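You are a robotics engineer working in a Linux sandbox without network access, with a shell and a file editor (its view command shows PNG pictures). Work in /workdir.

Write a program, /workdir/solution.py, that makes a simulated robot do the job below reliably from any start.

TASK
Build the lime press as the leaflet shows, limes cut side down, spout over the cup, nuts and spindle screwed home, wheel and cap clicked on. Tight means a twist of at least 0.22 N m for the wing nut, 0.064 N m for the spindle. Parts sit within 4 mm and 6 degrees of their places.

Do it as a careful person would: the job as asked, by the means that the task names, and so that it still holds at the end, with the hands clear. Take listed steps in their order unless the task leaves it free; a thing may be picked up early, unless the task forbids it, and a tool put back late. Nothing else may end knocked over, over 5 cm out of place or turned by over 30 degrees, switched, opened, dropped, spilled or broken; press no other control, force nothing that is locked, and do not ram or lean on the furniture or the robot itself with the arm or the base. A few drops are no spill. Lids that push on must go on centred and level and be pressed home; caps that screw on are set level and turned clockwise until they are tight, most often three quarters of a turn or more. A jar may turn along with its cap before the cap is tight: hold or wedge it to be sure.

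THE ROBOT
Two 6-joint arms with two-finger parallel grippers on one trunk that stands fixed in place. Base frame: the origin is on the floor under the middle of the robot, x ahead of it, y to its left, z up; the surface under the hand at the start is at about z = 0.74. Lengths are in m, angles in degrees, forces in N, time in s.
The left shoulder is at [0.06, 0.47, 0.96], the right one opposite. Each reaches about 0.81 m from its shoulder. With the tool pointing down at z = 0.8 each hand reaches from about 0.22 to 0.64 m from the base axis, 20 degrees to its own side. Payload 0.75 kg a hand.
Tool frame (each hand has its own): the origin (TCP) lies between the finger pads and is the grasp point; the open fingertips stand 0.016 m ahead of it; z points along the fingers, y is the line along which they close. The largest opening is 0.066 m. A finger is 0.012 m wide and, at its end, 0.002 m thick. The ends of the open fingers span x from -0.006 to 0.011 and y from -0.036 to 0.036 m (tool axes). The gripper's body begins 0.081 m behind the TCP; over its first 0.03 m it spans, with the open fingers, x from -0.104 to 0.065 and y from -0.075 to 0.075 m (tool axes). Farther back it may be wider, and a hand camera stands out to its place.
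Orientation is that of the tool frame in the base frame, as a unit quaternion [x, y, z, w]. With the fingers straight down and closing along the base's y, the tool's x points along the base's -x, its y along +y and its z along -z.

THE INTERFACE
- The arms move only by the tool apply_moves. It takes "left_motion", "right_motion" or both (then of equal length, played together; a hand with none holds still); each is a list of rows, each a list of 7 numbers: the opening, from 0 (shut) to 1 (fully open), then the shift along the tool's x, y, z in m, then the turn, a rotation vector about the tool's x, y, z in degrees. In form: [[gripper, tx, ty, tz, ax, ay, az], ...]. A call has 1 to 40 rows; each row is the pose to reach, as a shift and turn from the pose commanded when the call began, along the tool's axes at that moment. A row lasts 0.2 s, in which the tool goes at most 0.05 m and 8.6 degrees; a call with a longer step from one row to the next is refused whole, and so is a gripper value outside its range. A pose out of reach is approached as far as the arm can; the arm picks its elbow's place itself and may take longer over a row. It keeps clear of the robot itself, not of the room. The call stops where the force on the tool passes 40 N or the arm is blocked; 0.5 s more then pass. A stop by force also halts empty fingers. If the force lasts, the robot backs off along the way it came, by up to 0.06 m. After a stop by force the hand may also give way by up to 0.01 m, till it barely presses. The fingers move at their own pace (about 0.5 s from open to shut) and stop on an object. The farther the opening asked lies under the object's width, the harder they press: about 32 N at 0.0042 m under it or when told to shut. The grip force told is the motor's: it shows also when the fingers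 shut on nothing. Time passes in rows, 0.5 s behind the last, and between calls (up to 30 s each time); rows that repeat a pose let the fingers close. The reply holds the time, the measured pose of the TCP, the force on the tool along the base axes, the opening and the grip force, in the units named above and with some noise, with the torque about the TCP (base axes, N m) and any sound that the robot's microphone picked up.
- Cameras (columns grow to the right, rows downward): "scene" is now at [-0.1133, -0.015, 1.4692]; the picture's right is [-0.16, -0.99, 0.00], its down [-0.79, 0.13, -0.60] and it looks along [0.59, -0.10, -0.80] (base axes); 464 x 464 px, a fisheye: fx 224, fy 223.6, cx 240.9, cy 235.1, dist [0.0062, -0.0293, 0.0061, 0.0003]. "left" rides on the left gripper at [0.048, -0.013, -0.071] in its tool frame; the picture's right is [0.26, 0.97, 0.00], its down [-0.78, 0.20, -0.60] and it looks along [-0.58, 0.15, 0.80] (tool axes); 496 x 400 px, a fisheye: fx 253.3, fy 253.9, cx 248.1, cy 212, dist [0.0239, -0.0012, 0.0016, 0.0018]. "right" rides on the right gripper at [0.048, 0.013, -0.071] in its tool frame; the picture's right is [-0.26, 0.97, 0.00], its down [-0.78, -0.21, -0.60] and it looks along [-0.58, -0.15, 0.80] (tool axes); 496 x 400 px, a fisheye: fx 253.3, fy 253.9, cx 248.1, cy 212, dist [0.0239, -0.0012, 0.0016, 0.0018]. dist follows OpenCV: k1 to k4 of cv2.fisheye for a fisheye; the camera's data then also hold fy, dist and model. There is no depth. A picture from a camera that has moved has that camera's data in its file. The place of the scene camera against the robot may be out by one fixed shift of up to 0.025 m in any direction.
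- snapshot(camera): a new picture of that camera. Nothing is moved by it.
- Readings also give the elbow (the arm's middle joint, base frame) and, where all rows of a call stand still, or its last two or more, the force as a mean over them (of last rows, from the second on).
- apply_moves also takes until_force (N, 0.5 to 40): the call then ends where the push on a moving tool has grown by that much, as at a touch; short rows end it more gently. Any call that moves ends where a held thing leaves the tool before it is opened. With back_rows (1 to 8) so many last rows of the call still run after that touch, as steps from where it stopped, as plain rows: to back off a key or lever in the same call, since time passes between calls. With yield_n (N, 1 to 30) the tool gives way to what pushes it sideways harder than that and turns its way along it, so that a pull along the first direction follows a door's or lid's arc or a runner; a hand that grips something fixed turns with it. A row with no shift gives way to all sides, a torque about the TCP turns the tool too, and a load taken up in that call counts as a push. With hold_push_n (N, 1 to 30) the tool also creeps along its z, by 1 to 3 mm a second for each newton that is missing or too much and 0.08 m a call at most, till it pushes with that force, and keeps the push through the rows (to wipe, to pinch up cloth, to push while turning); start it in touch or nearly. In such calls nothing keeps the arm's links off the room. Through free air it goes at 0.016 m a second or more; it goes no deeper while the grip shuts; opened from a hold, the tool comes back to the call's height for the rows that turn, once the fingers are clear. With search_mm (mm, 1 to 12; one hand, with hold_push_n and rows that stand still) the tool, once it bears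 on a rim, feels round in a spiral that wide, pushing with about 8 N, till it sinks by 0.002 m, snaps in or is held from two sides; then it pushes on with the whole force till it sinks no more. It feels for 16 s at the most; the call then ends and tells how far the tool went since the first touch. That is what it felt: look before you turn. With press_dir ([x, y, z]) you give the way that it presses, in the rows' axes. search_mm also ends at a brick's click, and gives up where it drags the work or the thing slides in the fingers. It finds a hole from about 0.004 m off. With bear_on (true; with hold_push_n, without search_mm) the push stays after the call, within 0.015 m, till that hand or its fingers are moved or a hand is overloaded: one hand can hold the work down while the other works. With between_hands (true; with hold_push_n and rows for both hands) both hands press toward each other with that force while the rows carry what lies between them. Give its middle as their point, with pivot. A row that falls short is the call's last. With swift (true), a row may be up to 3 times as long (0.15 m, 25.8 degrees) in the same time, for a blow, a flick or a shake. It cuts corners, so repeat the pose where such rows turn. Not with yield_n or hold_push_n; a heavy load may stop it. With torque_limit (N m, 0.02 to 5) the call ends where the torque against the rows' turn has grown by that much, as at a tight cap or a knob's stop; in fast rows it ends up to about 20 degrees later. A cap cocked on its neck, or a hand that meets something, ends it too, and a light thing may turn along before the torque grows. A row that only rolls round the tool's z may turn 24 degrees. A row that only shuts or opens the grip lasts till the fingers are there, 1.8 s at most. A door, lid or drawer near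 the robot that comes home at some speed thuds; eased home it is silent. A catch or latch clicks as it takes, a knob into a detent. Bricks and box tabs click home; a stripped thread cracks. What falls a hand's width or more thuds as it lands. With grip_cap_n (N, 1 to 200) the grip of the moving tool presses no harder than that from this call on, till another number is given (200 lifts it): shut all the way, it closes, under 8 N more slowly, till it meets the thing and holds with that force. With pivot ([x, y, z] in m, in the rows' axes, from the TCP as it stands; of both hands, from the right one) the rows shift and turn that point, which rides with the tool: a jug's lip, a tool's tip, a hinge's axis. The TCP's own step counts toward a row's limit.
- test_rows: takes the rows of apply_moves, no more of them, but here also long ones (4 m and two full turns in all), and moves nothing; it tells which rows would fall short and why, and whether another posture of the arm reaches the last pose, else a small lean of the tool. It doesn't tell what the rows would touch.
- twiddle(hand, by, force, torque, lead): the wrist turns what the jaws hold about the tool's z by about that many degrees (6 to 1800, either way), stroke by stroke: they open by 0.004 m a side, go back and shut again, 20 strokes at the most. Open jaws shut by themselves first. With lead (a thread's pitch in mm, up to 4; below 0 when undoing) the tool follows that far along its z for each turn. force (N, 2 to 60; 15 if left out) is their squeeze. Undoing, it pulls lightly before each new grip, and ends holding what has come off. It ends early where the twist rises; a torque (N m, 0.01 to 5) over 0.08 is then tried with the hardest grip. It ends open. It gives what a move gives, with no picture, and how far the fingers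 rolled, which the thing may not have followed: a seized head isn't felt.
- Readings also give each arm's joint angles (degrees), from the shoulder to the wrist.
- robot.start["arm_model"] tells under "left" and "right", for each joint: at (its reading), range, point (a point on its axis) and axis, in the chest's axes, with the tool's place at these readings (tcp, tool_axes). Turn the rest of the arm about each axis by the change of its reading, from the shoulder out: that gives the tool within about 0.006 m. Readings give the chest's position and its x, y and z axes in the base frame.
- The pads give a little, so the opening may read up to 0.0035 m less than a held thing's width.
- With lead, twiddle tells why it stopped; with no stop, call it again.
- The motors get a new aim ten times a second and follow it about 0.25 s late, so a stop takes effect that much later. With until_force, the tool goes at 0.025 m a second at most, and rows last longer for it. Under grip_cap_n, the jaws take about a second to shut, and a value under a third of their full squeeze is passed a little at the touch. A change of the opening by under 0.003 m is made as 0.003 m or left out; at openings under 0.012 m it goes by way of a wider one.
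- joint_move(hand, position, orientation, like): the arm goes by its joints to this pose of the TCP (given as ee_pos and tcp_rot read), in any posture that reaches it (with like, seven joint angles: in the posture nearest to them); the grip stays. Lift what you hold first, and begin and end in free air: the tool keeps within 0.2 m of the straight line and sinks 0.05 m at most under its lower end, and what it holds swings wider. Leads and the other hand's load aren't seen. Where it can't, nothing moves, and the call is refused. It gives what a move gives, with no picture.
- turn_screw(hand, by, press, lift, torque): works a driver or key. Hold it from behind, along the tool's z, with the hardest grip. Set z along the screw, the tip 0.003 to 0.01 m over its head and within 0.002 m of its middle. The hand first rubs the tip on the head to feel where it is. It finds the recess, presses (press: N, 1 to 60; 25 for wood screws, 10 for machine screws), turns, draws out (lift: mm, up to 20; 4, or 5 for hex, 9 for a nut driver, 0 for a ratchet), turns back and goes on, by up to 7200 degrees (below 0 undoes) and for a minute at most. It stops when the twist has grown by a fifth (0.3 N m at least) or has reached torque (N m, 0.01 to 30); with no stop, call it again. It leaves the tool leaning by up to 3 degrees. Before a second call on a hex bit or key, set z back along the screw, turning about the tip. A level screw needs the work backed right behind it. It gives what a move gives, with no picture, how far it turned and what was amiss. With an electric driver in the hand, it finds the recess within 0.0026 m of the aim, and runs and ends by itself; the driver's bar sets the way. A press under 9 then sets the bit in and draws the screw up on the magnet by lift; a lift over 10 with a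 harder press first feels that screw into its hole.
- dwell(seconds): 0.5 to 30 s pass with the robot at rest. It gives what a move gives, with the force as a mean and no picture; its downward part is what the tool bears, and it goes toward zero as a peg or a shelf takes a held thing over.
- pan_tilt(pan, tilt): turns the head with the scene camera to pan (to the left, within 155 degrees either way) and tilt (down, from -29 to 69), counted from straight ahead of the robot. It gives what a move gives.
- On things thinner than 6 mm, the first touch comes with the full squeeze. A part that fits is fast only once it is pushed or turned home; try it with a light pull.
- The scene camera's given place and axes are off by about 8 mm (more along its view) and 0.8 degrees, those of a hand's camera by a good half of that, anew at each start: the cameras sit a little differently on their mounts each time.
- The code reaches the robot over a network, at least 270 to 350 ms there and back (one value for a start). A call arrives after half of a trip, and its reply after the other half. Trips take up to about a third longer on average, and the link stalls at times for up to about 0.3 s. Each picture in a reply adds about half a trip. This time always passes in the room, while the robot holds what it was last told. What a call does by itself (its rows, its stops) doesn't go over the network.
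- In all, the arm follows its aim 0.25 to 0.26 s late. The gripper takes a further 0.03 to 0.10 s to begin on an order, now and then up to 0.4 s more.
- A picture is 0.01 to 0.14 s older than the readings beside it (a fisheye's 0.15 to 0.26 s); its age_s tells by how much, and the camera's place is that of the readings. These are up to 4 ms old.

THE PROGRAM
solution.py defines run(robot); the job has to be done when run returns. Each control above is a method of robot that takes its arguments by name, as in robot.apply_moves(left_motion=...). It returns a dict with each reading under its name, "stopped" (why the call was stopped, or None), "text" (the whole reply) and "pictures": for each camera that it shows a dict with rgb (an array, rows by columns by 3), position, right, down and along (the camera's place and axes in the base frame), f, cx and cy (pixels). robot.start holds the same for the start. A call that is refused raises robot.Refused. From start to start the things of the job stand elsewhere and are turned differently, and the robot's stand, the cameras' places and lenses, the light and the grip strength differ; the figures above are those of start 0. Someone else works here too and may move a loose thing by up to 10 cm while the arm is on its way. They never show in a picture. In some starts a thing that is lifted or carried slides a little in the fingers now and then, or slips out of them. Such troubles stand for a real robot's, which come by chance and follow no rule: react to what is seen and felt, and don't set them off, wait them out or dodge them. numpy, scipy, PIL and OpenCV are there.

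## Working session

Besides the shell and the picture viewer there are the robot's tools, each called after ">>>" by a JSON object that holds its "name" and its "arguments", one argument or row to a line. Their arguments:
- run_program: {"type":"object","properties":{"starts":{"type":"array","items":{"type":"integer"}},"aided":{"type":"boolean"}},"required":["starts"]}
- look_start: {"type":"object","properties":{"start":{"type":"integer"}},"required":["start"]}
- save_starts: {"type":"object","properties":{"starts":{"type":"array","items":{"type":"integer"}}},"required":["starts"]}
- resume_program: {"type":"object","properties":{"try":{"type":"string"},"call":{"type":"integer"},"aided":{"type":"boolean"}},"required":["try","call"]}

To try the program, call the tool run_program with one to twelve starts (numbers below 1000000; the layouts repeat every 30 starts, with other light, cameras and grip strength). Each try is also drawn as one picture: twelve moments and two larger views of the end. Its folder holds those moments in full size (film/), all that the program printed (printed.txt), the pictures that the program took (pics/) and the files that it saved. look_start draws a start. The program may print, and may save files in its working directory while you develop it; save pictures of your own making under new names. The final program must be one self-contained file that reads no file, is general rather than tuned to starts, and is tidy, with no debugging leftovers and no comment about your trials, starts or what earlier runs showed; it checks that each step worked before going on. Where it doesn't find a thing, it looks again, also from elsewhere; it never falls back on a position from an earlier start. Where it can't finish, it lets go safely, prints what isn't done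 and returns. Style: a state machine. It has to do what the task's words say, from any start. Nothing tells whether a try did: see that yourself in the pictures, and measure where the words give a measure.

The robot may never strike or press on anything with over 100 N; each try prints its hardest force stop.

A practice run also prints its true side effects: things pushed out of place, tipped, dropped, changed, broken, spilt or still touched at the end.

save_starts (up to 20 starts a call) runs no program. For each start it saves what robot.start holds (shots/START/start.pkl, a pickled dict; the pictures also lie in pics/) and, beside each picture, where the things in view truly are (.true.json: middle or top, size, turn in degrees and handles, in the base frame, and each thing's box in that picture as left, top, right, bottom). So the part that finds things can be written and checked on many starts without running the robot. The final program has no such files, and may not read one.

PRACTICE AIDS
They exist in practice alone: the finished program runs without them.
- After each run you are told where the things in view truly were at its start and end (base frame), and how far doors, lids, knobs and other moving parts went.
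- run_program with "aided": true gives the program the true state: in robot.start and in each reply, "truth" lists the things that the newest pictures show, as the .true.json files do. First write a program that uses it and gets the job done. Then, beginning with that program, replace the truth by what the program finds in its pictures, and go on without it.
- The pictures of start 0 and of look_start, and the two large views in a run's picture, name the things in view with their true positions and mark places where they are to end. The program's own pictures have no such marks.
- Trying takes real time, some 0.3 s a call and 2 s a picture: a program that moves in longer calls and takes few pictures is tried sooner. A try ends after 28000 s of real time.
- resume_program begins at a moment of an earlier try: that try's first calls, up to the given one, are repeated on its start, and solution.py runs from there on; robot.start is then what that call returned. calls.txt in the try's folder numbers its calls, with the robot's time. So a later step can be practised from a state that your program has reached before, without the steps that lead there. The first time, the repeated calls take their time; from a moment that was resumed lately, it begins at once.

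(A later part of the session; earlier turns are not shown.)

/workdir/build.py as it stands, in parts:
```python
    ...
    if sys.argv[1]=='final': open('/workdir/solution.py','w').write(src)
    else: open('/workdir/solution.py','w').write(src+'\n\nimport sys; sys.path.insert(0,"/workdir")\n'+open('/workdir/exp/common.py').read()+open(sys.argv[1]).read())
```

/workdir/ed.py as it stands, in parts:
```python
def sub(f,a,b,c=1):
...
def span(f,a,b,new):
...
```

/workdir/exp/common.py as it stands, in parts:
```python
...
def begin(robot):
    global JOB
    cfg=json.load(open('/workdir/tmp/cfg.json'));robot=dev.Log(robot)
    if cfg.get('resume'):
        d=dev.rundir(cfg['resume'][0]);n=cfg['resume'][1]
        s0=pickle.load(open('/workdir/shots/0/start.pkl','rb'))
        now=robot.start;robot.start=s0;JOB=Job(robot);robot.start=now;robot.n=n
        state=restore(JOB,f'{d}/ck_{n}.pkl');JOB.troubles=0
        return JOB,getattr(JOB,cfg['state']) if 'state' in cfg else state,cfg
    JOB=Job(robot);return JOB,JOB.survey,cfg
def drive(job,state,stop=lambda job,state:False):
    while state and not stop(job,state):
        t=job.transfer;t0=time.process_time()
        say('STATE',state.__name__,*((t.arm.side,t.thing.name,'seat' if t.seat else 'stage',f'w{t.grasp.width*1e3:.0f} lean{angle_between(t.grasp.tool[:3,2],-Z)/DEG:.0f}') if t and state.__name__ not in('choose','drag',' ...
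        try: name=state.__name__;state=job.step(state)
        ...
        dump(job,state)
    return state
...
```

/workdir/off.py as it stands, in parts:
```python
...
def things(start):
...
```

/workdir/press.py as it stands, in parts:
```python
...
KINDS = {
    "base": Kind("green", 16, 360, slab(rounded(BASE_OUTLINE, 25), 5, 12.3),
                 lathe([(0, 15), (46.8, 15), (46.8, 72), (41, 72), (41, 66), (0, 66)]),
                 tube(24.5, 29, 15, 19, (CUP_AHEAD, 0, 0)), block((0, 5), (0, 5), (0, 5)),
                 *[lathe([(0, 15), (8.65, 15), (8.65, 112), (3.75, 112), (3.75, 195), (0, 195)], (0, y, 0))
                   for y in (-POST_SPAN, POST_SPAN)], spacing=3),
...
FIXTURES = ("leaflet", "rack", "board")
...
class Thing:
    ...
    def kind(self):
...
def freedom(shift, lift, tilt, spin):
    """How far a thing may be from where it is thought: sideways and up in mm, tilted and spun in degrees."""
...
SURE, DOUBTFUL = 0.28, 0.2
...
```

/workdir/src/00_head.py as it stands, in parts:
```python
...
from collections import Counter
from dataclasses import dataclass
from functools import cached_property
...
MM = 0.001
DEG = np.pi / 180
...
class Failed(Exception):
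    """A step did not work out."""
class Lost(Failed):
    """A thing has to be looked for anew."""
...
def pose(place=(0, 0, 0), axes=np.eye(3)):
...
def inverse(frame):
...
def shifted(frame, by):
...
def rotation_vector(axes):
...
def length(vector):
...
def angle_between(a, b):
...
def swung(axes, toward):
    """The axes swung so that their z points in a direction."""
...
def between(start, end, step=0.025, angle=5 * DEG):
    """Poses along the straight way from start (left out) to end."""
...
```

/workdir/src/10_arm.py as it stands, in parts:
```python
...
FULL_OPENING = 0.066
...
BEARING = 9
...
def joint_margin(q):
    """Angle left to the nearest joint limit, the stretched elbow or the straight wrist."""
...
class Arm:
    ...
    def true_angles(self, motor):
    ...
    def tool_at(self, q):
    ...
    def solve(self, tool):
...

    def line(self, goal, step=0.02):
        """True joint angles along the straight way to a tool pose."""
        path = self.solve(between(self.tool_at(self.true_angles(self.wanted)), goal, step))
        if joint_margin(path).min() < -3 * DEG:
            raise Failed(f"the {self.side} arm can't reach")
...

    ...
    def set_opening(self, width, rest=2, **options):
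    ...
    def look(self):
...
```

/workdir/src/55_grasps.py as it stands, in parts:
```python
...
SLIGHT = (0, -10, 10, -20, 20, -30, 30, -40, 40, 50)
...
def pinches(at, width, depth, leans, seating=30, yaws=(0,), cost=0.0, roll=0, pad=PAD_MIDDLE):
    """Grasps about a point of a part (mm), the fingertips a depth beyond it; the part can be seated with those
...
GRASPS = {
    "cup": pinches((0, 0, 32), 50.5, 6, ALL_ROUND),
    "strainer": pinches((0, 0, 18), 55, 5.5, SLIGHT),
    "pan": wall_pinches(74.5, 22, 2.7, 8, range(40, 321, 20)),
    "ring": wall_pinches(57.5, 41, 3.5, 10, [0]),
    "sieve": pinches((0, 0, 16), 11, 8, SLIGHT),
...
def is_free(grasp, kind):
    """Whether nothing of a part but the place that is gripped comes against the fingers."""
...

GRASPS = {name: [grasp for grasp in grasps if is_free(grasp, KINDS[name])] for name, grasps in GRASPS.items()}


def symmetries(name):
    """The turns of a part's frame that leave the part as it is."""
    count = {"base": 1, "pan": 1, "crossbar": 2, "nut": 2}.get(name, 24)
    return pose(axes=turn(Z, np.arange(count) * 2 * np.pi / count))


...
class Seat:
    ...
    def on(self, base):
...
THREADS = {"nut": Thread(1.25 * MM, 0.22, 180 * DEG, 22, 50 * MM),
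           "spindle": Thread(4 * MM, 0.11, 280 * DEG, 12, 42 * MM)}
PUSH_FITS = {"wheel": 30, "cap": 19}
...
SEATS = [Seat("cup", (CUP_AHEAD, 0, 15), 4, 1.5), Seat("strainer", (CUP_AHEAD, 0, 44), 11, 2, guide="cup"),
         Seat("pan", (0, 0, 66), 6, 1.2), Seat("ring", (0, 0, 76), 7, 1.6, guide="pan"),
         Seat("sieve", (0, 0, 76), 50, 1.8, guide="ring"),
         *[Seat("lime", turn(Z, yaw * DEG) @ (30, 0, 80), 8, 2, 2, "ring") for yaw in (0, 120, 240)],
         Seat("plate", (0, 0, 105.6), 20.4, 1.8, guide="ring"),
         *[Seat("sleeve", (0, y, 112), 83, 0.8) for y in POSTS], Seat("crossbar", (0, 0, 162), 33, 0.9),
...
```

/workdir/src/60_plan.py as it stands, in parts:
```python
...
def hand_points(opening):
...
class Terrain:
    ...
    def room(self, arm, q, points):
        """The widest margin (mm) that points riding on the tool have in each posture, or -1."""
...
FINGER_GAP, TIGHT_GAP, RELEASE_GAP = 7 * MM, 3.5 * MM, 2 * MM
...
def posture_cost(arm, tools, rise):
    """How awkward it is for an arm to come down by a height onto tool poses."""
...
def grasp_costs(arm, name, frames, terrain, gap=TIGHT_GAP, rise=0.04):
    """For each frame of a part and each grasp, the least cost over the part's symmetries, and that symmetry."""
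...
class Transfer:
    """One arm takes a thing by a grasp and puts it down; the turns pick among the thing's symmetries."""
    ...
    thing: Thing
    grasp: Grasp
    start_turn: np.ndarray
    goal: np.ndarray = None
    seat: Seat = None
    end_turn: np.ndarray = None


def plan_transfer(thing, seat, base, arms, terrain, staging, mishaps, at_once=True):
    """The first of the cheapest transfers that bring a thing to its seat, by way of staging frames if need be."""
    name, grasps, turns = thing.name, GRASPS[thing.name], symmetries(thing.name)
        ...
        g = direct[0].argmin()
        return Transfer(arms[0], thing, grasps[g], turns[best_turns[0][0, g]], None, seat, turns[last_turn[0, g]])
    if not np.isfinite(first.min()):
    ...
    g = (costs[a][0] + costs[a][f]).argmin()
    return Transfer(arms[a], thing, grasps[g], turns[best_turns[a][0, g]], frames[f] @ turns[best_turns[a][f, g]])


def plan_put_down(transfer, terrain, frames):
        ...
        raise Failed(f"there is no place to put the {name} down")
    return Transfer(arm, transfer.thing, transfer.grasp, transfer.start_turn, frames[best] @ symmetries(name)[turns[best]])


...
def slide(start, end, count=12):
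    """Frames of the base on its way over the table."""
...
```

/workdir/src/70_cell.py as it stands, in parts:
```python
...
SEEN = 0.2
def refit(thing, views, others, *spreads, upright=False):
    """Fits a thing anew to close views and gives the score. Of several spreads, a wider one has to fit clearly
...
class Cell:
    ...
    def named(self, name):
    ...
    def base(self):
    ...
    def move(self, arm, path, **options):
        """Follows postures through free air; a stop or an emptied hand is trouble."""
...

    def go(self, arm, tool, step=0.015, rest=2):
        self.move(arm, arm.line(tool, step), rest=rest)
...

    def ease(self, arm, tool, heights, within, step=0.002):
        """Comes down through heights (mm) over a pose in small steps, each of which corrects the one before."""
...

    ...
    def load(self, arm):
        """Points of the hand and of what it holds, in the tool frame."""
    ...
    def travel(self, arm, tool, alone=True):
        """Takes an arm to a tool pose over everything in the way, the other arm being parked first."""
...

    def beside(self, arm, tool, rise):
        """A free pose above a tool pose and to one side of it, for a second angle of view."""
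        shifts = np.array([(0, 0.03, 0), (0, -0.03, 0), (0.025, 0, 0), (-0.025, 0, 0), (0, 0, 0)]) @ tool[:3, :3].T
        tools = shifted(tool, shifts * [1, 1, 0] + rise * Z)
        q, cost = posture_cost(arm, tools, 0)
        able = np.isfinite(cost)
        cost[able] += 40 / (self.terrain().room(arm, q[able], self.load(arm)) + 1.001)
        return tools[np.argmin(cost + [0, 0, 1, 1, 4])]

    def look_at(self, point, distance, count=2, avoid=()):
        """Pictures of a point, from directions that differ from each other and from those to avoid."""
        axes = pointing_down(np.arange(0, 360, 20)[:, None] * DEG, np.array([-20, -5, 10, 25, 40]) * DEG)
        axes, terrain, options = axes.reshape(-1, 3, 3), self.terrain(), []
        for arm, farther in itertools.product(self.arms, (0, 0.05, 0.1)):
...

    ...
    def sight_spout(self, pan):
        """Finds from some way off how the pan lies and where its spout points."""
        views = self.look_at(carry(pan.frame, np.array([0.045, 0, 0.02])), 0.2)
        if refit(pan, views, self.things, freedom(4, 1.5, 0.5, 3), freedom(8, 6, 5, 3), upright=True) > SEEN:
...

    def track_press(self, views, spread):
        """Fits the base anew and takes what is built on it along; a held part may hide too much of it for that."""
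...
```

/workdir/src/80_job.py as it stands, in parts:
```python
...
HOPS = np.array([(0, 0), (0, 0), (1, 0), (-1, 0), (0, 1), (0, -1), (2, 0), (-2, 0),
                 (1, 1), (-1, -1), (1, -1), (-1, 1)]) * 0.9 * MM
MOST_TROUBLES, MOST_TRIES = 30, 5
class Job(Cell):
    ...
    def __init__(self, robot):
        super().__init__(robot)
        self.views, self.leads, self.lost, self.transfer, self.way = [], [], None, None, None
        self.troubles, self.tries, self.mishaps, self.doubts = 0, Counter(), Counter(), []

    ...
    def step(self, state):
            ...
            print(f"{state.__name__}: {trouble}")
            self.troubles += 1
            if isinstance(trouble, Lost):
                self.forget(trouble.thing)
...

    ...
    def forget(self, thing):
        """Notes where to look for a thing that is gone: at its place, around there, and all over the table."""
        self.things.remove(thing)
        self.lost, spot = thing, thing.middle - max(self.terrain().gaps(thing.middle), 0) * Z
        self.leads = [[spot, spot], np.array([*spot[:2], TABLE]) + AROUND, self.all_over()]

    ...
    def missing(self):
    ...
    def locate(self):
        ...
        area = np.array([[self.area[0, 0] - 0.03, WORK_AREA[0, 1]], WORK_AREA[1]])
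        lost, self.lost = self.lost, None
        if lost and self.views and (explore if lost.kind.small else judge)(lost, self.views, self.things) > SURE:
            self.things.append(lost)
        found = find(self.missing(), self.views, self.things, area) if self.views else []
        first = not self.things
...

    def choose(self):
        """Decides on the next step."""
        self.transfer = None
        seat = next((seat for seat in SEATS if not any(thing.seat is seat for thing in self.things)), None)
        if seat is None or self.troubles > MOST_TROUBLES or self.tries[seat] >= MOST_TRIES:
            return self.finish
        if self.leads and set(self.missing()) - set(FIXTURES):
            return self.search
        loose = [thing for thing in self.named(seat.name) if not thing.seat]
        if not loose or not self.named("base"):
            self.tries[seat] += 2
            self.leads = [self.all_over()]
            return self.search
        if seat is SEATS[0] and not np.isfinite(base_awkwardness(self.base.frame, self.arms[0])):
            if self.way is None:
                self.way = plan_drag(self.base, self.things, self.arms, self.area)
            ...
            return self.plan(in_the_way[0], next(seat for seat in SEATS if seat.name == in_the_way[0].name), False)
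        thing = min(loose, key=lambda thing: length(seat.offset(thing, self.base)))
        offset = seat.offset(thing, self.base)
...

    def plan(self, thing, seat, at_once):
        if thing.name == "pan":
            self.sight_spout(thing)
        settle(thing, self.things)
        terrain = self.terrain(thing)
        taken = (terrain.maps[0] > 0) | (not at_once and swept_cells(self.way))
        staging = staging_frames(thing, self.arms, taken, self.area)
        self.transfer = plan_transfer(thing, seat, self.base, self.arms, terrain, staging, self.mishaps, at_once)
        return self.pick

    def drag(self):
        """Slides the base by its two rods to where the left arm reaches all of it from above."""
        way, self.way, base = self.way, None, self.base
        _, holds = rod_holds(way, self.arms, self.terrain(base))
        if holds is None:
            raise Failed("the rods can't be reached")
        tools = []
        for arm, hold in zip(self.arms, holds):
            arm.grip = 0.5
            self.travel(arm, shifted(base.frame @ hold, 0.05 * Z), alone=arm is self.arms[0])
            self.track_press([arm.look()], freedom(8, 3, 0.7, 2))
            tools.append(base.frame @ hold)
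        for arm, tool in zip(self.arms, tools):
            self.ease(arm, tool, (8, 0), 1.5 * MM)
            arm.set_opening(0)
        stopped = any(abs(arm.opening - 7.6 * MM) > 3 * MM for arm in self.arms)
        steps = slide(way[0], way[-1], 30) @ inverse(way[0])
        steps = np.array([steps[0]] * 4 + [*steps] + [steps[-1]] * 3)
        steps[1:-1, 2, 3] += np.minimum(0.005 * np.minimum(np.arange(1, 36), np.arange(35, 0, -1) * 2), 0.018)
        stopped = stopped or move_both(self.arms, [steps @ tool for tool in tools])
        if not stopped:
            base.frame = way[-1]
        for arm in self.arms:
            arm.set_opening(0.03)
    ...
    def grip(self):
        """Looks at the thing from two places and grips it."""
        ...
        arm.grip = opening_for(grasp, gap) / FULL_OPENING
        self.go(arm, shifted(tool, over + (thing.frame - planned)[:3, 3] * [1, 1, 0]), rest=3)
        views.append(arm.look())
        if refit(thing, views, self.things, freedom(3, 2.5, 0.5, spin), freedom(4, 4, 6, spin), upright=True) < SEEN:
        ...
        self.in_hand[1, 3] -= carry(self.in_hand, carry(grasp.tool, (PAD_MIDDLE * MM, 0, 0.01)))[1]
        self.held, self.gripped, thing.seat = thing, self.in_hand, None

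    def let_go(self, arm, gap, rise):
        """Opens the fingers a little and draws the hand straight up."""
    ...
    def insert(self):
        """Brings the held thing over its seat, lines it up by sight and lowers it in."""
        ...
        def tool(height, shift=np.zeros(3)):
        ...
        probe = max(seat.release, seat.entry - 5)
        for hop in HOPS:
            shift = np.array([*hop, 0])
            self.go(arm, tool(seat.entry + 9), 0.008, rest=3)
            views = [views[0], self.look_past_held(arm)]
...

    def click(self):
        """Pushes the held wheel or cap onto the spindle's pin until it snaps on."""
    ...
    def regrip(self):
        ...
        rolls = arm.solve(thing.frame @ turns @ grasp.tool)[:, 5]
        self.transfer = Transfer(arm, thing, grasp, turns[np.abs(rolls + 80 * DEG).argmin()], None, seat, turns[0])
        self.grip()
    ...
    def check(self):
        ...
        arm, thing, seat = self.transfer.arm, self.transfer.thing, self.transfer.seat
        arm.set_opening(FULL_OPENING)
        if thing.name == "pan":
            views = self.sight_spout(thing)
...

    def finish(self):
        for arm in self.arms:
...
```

View /workdir/tmp/a.png

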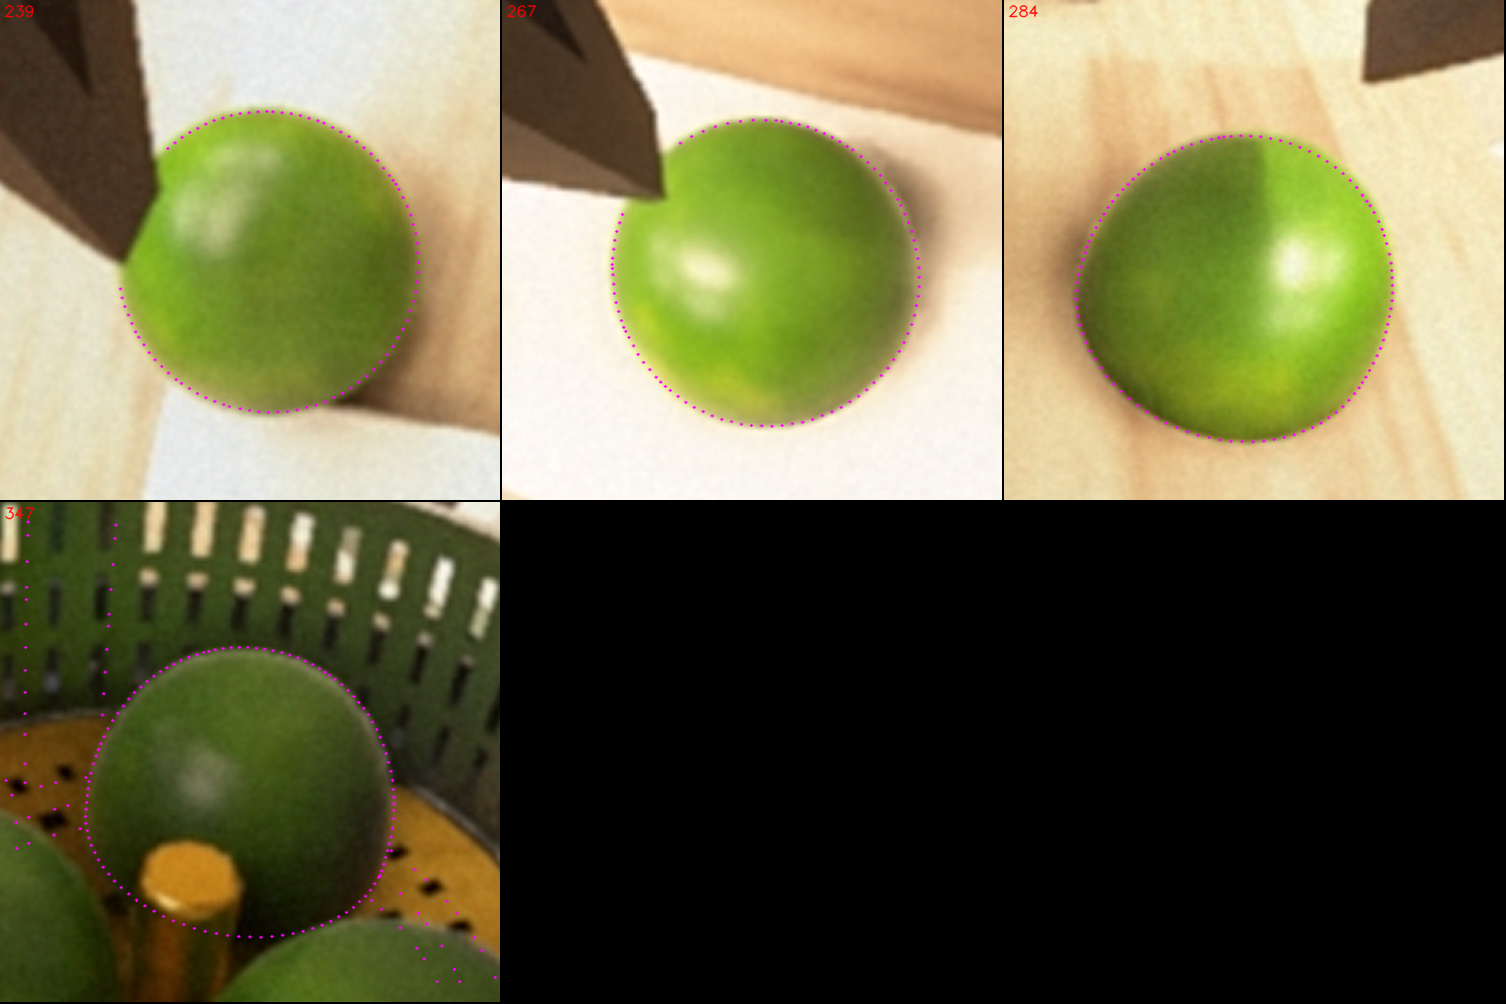

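```bash
cd /workdir && python3 - <<'E'
from ed import *
A,G,C,J,PL='src/10_arm.py','src/55_grasps.py','src/70_cell.py','src/80_job.py','src/60_plan.py'
span(A,'    def line(self, goal, step=0.02):','        if joint_margin(path)','''    def line(self, goal, step=0.02, level_first=False):
        """True joint angles along the straight way to a tool pose, or first across and then down to it."""
        stops = [self.tool_at(self.true_angles(self.wanted)), goal]
        if level_first:
            stops.insert(1, shifted(goal, (stops[0] - goal)[2, 3] * Z))
        path = self.solve(np.concatenate([between(a, b, step) for a, b in zip(stops, stops[1:])]))
''')
span(C,'    def go(self, arm, tool, step=0.015, rest=2):','    def ease(','''    def go(self, arm, tool, step=0.015, rest=2, level_first=False):
        self.move(arm, arm.line(tool, step, level_first), rest=rest)
        miss = (arm.tool - tool)[:3, 3]
        if arm.force[2] > 1.6 * BEARING and miss[2] > 2 * MM or rest and length(miss) > 13 * MM:
            raise Failed(f"the {arm.side} hand has met something")

''')
span(C,'    def beside(self, arm, tool, rise):','    def look_at(','''    def beside(self, arm, tool, rise):
        """A pose above a tool pose and to one side, for a second angle of view, with a free way across."""
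        sides = np.array([(0, 0.03, 0), (0, -0.03, 0), (0.025, 0, 0), (-0.025, 0, 0), (0, 0, 0)]) @ tool[:3, :3].T
        terrain, points, options = self.terrain(), np.concatenate([self.load(arm), hand_points(0)]), []
        for side, extra in itertools.product(sides * [1, 1, 0], (0, 0.02, 0.045)):
            tools = shifted(tool, np.outer((1, 0.5, 0), side) + (rise + extra) * Z)
            q, cost = posture_cost(arm, tools, 0)
            if np.isfinite(cost).all():
                cramped = 40 / (terrain.room(arm, q, points).min() + 1.001)
                options.append((cost[0] + cramped + 100 * extra + 130 * (0.03 - length(side)), tools[0]))
        return min(options, key=lambda option: option[0], default=(0, tool))[1]

''')
sub(C,'np.array([0.045, 0, 0.02])','np.array([0.085, 0, 0.026])')
sub(J,'* [1, 1, 0]), rest=3)\n        views.append','* [1, 1, 0]), rest=3, level_first=True)\n        views.append')
sub(J,'''        for hop in HOPS:
            shift = np.array([*hop, 0])
            self.go(arm, tool(seat.entry + 9), 0.008, rest=3)''','''        for count, hop in enumerate(HOPS):
            shift = np.array([*hop, 0])
            self.go(arm, tool(seat.entry + 9), 0.008, rest=3, level_first=count == 0)''')
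sub(G,'''if is_free(grasp, KINDS[name])] for name, grasps in GRASPS.items()}
''','''if is_free(grasp, KINDS[name])] for name, grasps in GRASPS.items()}
GRASPS["spout"] = pinches((92, 0, 19), 27.4, 5, SLIGHT, yaws=(0, 180))
''')
sub(G,'{"base": 1, "pan": 1,','{"base": 1, "pan": 1, "spout": 1,')
sub(PL,'''    grasp: Grasp
    start_turn: np.ndarray
    goal: np.ndarray = None
    seat: Seat = None
    end_turn: np.ndarray = None
''','''    seat: Seat = None
    grasp: Grasp = None
    start_turn: np.ndarray = field(default_factory=pose)
    end_turn: np.ndarray = field(default_factory=pose)
    goal: np.ndarray = None
''')
sub('src/00_head.py','import dataclass','import dataclass, field, replace')
sub(PL,'Transfer(arms[0], thing, grasps[g], turns[best_turns[0][0, g]], None, seat, turns[last_turn[0, g]])','Transfer(arms[0], thing, seat, grasps[g], turns[best_turns[0][0, g]], turns[last_turn[0, g]])')
sub(PL,'''    return Transfer(arms[a], thing, grasps[g], turns[best_turns[a][0, g]], frames[f] @ turns[best_turns[a][f, g]])''','''    start_turn, goal = turns[best_turns[a][0, g]], frames[f] @ turns[best_turns[a][f, g]]
    return Transfer(arms[a], thing, None, grasps[g], start_turn, goal=goal)''')
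sub(PL,'Transfer(arm, transfer.thing, transfer.grasp, transfer.start_turn, frames[best] @ symmetries(name)[turns[best]])','replace(transfer, seat=None, goal=frames[best] @ symmetries(name)[turns[best]])')
sub(J,'Transfer(arm, thing, grasp, turns[np.abs(rolls + 80 * DEG).argmin()], None, seat, turns[0])','Transfer(arm, thing, seat, grasp, turns[np.abs(rolls + 80 * DEG).argmin()])')
# job
sub(J,'''        self.views, self.leads, self.lost, self.transfer, self.way = [], [], None, None, None
''','''        self.views, self.leads, self.transfer, self.way = [], [], None, None
        self.lost, self.rejected, self.pan_in_doubt = None, None, False
''')
sub(J,'''            self.troubles += 1
''','''            self.troubles, self.pan_in_doubt = self.troubles + 1, bool(self.transfer and self.transfer.seat)
''')
sub(J,'''        self.things.remove(thing)
        self.lost, spot = thing, thing''','''        self.things.remove(thing)
        self.lost, self.rejected, thing.seat = thing, None, None
        spot = thing''')
sub(J,'''        lost, self.lost = self.lost, None
        if lost and self.views and (explore if lost.kind.small else judge)(lost, self.views, self.things) > SURE:
            self.things.append(lost)
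''','''        if self.lost and self.views:
            self.find_again(self.lost)
''')
sub(J,'''    def choose(self):''','''    def find_again(self, thing):
        """Looks for a lost thing where it was last and in its seat."""
        self.lost, seat = None, self.next_seat()
        rivals = [thing]
        if seat and seat.name == thing.name and self.named("base"):
            rivals.append(Thing(thing.name, seat.on(self.base)))
        scores = [(explore if thing.kind.small else judge)(rival, self.views, self.things) for rival in rivals]
        if max(scores) > SURE:
            self.things.append(rivals[np.argmax(scores)])

    def next_seat(self):
        return next((seat for seat in SEATS if not any(thing.seat is seat for thing in self.things)), None)

    def choose(self):''')
span(J,'''        self.transfer = None
        seat = next(''','''        loose = [''','''        self.transfer = None
        if self.pan_in_doubt and not any(bar.seat for bar in self.named("crossbar")):
            for pan in self.named("pan"):
                pan.seat = None
        seat, self.pan_in_doubt = self.next_seat(), False
        if seat is None or self.troubles > MOST_TROUBLES or self.tries[seat] >= MOST_TRIES:
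            return self.finish
        for thing in self.named(seat.name) if self.named("base") else []:
            if not thing.seat and (state := self.finish_seating(thing, seat)):
                return state
        if self.leads and set(self.missing()) - set(FIXTURES):
            return self.search
''')
span(J,'''        thing = min(loose, key=lambda thing: length(seat.offset(''','''    def plan(self''','''        return self.plan(min(loose, key=lambda thing: length(seat.offset(thing, self.base))), seat, True)

    def finish_seating(self, thing, seat):
        """The state that goes on with a thing that is already about in its seat, if there is one."""
        offset = seat.offset(thing, self.base)
        if length(offset[:2]) > 5 or thing.frame[2, 2] < 0.96:
            return None
        if thing.name in THREADS and offset[2] < seat.entry:
            state = self.regrip
        elif abs(offset[2]) < 4 and thing is not self.rejected:
            state = self.check
        elif abs(offset[2]) < 3 and thing.name == "pan":
            state = self.turn_pan
        else:
            return None
        self.tries[seat] += state != self.check
        self.transfer = Transfer(self.arms[0], thing, seat)
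        return state

''')
sub(J,'''        self.held, self.gripped, thing.seat = thing, self.in_hand, None
''','''        self.held, self.gripped, self.rejected, thing.seat = thing, self.in_hand, None, None
''')
sub(J,'''    def click(self):''','''    def turn_pan(self):
        """Takes the seated pan by its spout and swings that over the cup."""
        arm, pan, seat = self.transfer.arm, self.transfer.thing, self.transfer.seat
        costs, _ = grasp_costs(arm, "spout", slide(pan.frame, seat.on(self.base), 3), self.terrain(pan))
        self.transfer.grasp = GRASPS["spout"][costs.max(0).argmin()]
        self.grip()
        tools = slide(pan.frame, pose(pan.frame[:3, 3], self.base.frame[:3, :3]), 15) @ inverse(self.in_hand)
        self.move(arm, arm.solve(tools), rest=2, free=False)
        self.let_go(arm, TIGHT_GAP, 0.05)
        return self.check

    def click(self):''')
span(J,'''        arm.set_opening(FULL_OPENING)
        if thing.name == "pan":''','''    def finish(self):''','''        if thing.name == "pan":
            views = self.sight_spout(thing)
        elif self.transfer.grasp is None:
            views = self.look_at(thing.middle, 0.16)
        else:
            arm.set_opening(FULL_OPENING)
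            views = [arm.look()]
            self.travel(arm, self.beside(arm, arm.tool, 0.005))
            views.append(arm.look())
        self.track_press(views, freedom(3, 2, 0.5, 1))
        goal = seat.on(self.base) @ self.transfer.end_turn
        if thing.name in THREADS:
            goal[:3, :3] = swung(thing.frame[:3, :3], goal[:3, 2])
        spreads = freedom(2, 1.2, 0.7, 1), freedom(5, 1.2 if thing.name == "lime" else 6, 6, 3)
        start = thing.frame = thing.frame if thing.name == "pan" else goal
        if refit(thing, views, self.things, *spreads, upright=True) < SEEN:
            thing.frame = start
            if refit(thing, self.look_at(thing.middle, 0.16), self.things, *spreads, upright=True) < SEEN:
                raise Lost(thing)
        off = inverse(goal) @ thing.frame
        miss = length(off[:3, 3] * ([0.8, 0.8, 0] if thing.name == "lime" else 1)) / (3 * MM)
        miss = max(miss, length(rotation_vector(off[:3, :3]) * [1, 1, thing.name != "nut"]) / (4 * DEG))
        if thing.name in PUSH_FITS:
            miss = 0 if arm.snapped else max(miss, 1)
        if miss < 1 or miss < 2 and self.tries[seat] > 2:
            thing.seat, self.pan_in_doubt = seat, thing.name in ("sieve", "plate")
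            self.doubts += [f"the {thing.name} may not be quite home"] * bool(miss >= 1)
        else:
            self.rejected = thing
        return self.choose

''')
H='exp/common.py'
sub(H,"""f'w{t.grasp.width*1e3:.0f} lean{angle_between(t.grasp.tool[:3,2],-Z)/DEG:.0f}')""","""t.grasp and f'w{t.grasp.width*1e3:.0f} lean{angle_between(t.grasp.tool[:3,2],-Z)/DEG:.0f}')""")
sub(H,"JOB.troubles=0","JOB.troubles=0;JOB.__dict__.update(cfg.get('set',{}))")
E
bash cfg.sh '{"resume":["030",364],"troubles":6,"state":"choose","set":{"pan_in_doubt":true}}'; ls runs/030_start33/ck_36*; grep -n "def slide" -A6 src/60_plan.py; sed -i 's/^S.fit_pose=.*/S.fit_pose=lambda shape,frame,*a,**k:(frame.copy(),.5);S.judge=S.explore=lambda t,*a:.5-S.length(t.middle-S.JOB.base.middle)/; s/^S.aim_spout=.*/def aim(pan,v):\n    if not hasattr(aim,"n"): aim.n=1;pan.frame=pan.frame@S.pose(axes=S.turn(S.Z,-.5))\nS.aim_spout=aim/' mock.py; timeout 500 python3 mock.py 2>&1 | tail -25;  python3 tr.py mock | cut -c1-400
```

```text
runs/030_start33/ck_363.pkl
runs/030_start33/ck_364.pkl
runs/030_start33/ck_368.pkl
runs/030_start33/ck_369.pkl
254:def slide(start, end, count=12):
255-    """Frames of the base on its way over the table."""
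256-    share = np.linspace(0, 1, count)
257-    swing = wrap(bearing(end[:3, 0]) - bearing(start[:3, 0]))
258-    return pose(start[:3, 3] + share[:, None] * (end - start)[:3, 3], turn(Z, share * swing) @ start[:3, :3])
259-
260-
    self.travel(arm, tool)
    ~~~~~~~~~~~^^^^^^^^^^^
  File "/workdir/solution.py", line 1705, in travel
    self.move(arm, route(arm, arm.q, arm.solve(tool), self.terrain(), self.load(arm)), rest=3)
    ~~~~~~~~~^^^^^^^^^^^^^^^^^^^^^^^^^^^^^^^^^^^^^^^^^^^^^^^^^^^^^^^^^^^^^^^^^^^^^^^^^^^^^^^^^
  File "/workdir/solution.py", line 1650, in move
    stopped = arm.follow(path, **options)
  File "/workdir/solution.py", line 2300, in follow
    st=_follow(arm,path,rest,free,**kw);g=arm.tool_at(np.asarray(path)[-1]);e=inverse(g)@arm.tool
  File "/workdir/solution.py", line 300, in follow
    stopped = self.send(aims + aims[-1:] * rest, **options)
  File "/workdir/solution.py", line 267, in send
    if stopped := self.play(self.rows(steps[first], steps[first + 1:first + 41]), **options):
                  ~~~~~~~~~^^^^^^^^^^^^^^^^^^^^^^^^^^^^^^^^^^^^^^^^^^^^^^^^^^^^^^^^^^^^^^^^^
  File "/workdir/solution.py", line 252, in play
    self.take_reading(self.robot.apply_moves(**{f"{self.side}_motion": rows}, **options))
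                      ~~~~~~~~~~~~~~~~~~~~~~^^^^^^^^^^^^^^^^^^^^^^^^^^^^^^^^^^^^^^^^^^^^
  File "/workdir/dev.py", line 47, in f
    r=getattr(s.r,name)(**kw);s.put(name,kw,r);return r
  File "/workdir/mock.py", line 28, in apply_moves
    w=.0076 if not t else t.grasp.width
                          ^^^^^^^^^^^^^
AttributeError: 'NoneType' object has no attribute 'width'

clock 800.7 calls 365 cpu 1 real 0
 |364 check PRINT Traceback (most recent call last):
  File "/workdir/solution.py", line 2348, in drive
    try: name=state.__name__;state=job.step(state)
                                   ~~~~~~~~^^^^^^^
  File "/workdir/solution.py", line 1837, in step
    return state()
  File "/workdir/solution.py", line 2233, in check
    views = self.sight_spout(thing)
  File "/workdir/solution.py", line 1756, in sight_spout
    views = self.look_at(carry(pan.frame, np.array([0.085, 0, 0.026])), 0.2)
  File "/workdir/solution.py", line 1740, in look_at
    self.travel(arm, tool)
    ~~~~~~~~~~~^^^^^^^^^^^
  File "/workdir/solution.py", line 1705, in travel
    self.move(arm, route(arm, arm.q, arm.solve(tool), self.terrain(), self.load(arm)), rest=3)
    ~~~~~~~~~^^^^^^^^^^^^^^^^^^^^^^^^^^^^^^^^^^^^^^^^^^^^^^^^^^^^^^^^^^^^^^^^^^^^^^^^^^^^^^^^^
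  File "/workdir/solution.py", line 1650, in move
    stopped = arm.follow(path, **options)
  File "/workdir/solution.py", line 2300, in follow
    st=_follow(arm,path,rest,free,**kw);g=arm.tool_at(np.asarray(path)[-1]);e=inverse(g)@arm.tool
  File "/workdir/solution.py", line 300, in follow
    stopped = self.send(aims + aims[-1:] * rest, **options)
  File "/workdir/solution.py", line 267, in send
    if stopped := self.play(self.rows(steps[first], steps[first + 1:first + 41]), **options):
                  ~~~~~~~~~^^^^^^^^^^^^^^^^^^^^^^^^^^^^^^^^^^^^^^^^^^^^^^^^^^^^^^^^^^^^^^^^^
  File "/workdir/solution.py", line 252, in play
    self.take_reading(self.robot.apply_moves(**{f"{self.side}_motion": rows}, **options))
                      ~~~~~~~~~~~~~~~~~~~~~~^^^^^^^^^^^^^^^^^^^^^^^^^^^^^^^^^^^^^^^^^^^^
  File "/workdir/dev.py", line 47, in f
    r=getattr(s.r,name)(**kw);s.put(name,kw,r);return r
  File "/workdir/mock.py", line 28, in apply_moves
    w=.0076 if not t else t.grasp.width
                          ^^^^^^^^^^^^^
AttributeError: 'NoneType' object has no attribute 'width'
  File "/workdir/solution.py", line 2348, in drive
    try: name=state.__name__;state=job.step(state)
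                                   ~~~~~~~~^^^^^^^
  File "/workdir/solution.py", line 1837, in step
    return state()
  File "/workdir/solution.py", line 2233, in check
    views = self.sight_spout(thing)
  File "/workdir/solution.py", line 1756, in sight_spout
    views = self.look_at(carry(pan.frame, np.array([0.085, 0, 0.026])), 0.2)
  File "/workdir/solution.py", line 1740, in look_at
    self.travel(arm, tool)
    ~~~~~~~~~~~^^^^^^^^^^^
  File "/workdir/solution.py", line 1705, in travel
    self.move(arm, route(arm, arm.q, arm.solve(tool), self.terrain(), self.load(arm)), rest=3)
    ~~~~~~~~~^^^^^^^^^^^^^^^^^^^^^^^^^^^^^^^^^^^^^^^^^^^^^^^^^^^^^^^^^^^^^^^^^^^^^^^^^^^^^^^^^
  File "/workdir/solution.py", line 1650, in move
    stopped = arm.follow(path, **options)
  File "/workdir/solution.py", line 2300, in follow
    st=_follow(arm,path,rest,free,**kw);g=arm.tool_at(np.asarray(path)[-1]);e=inverse(g)@arm.tool
  File "/workdir/solution.py", line 300, in follow
    stopped = self.send(aims + aims[-1:] * rest, **options)
  File "/workdir/solution.py", line 267, in send
    if stopped := self.play(self.rows(steps[first], steps[first + 1:first + 41]), **options):
                  ~~~~~~~~~^^^^^^^^^^^^^^^^^^^^^^^^^^^^^^^^^^^^^^^^^^^^^^^^^^^^^^^^^^^^^^^^^
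  File "/workdir/solution.py", line 252, in play
    self.take_reading(self.robot.apply_moves(**{f"{self.side}_motion": rows}, **options))
                      ~~~~~~~~~~~~~~~~~~~~~~^^^^^^^^^^^^^^^^^^^^^^^^^^^^^^^^^^^^^^^^^^^^
  File "/workdir/dev.py", line 47, in f
    r=getattr(s.r,name)(**kw);s.put(name,kw,r);return r
  File "/workdir/mock.py", line 28, in apply_moves
    w=.0076 if not t else t.grasp.width
                          ^^^^^^^^^^^^^
AttributeError: 'NoneType' object has no attribute 'width' PRINT clock 800.7 calls 365 cpu 1 real 0
```

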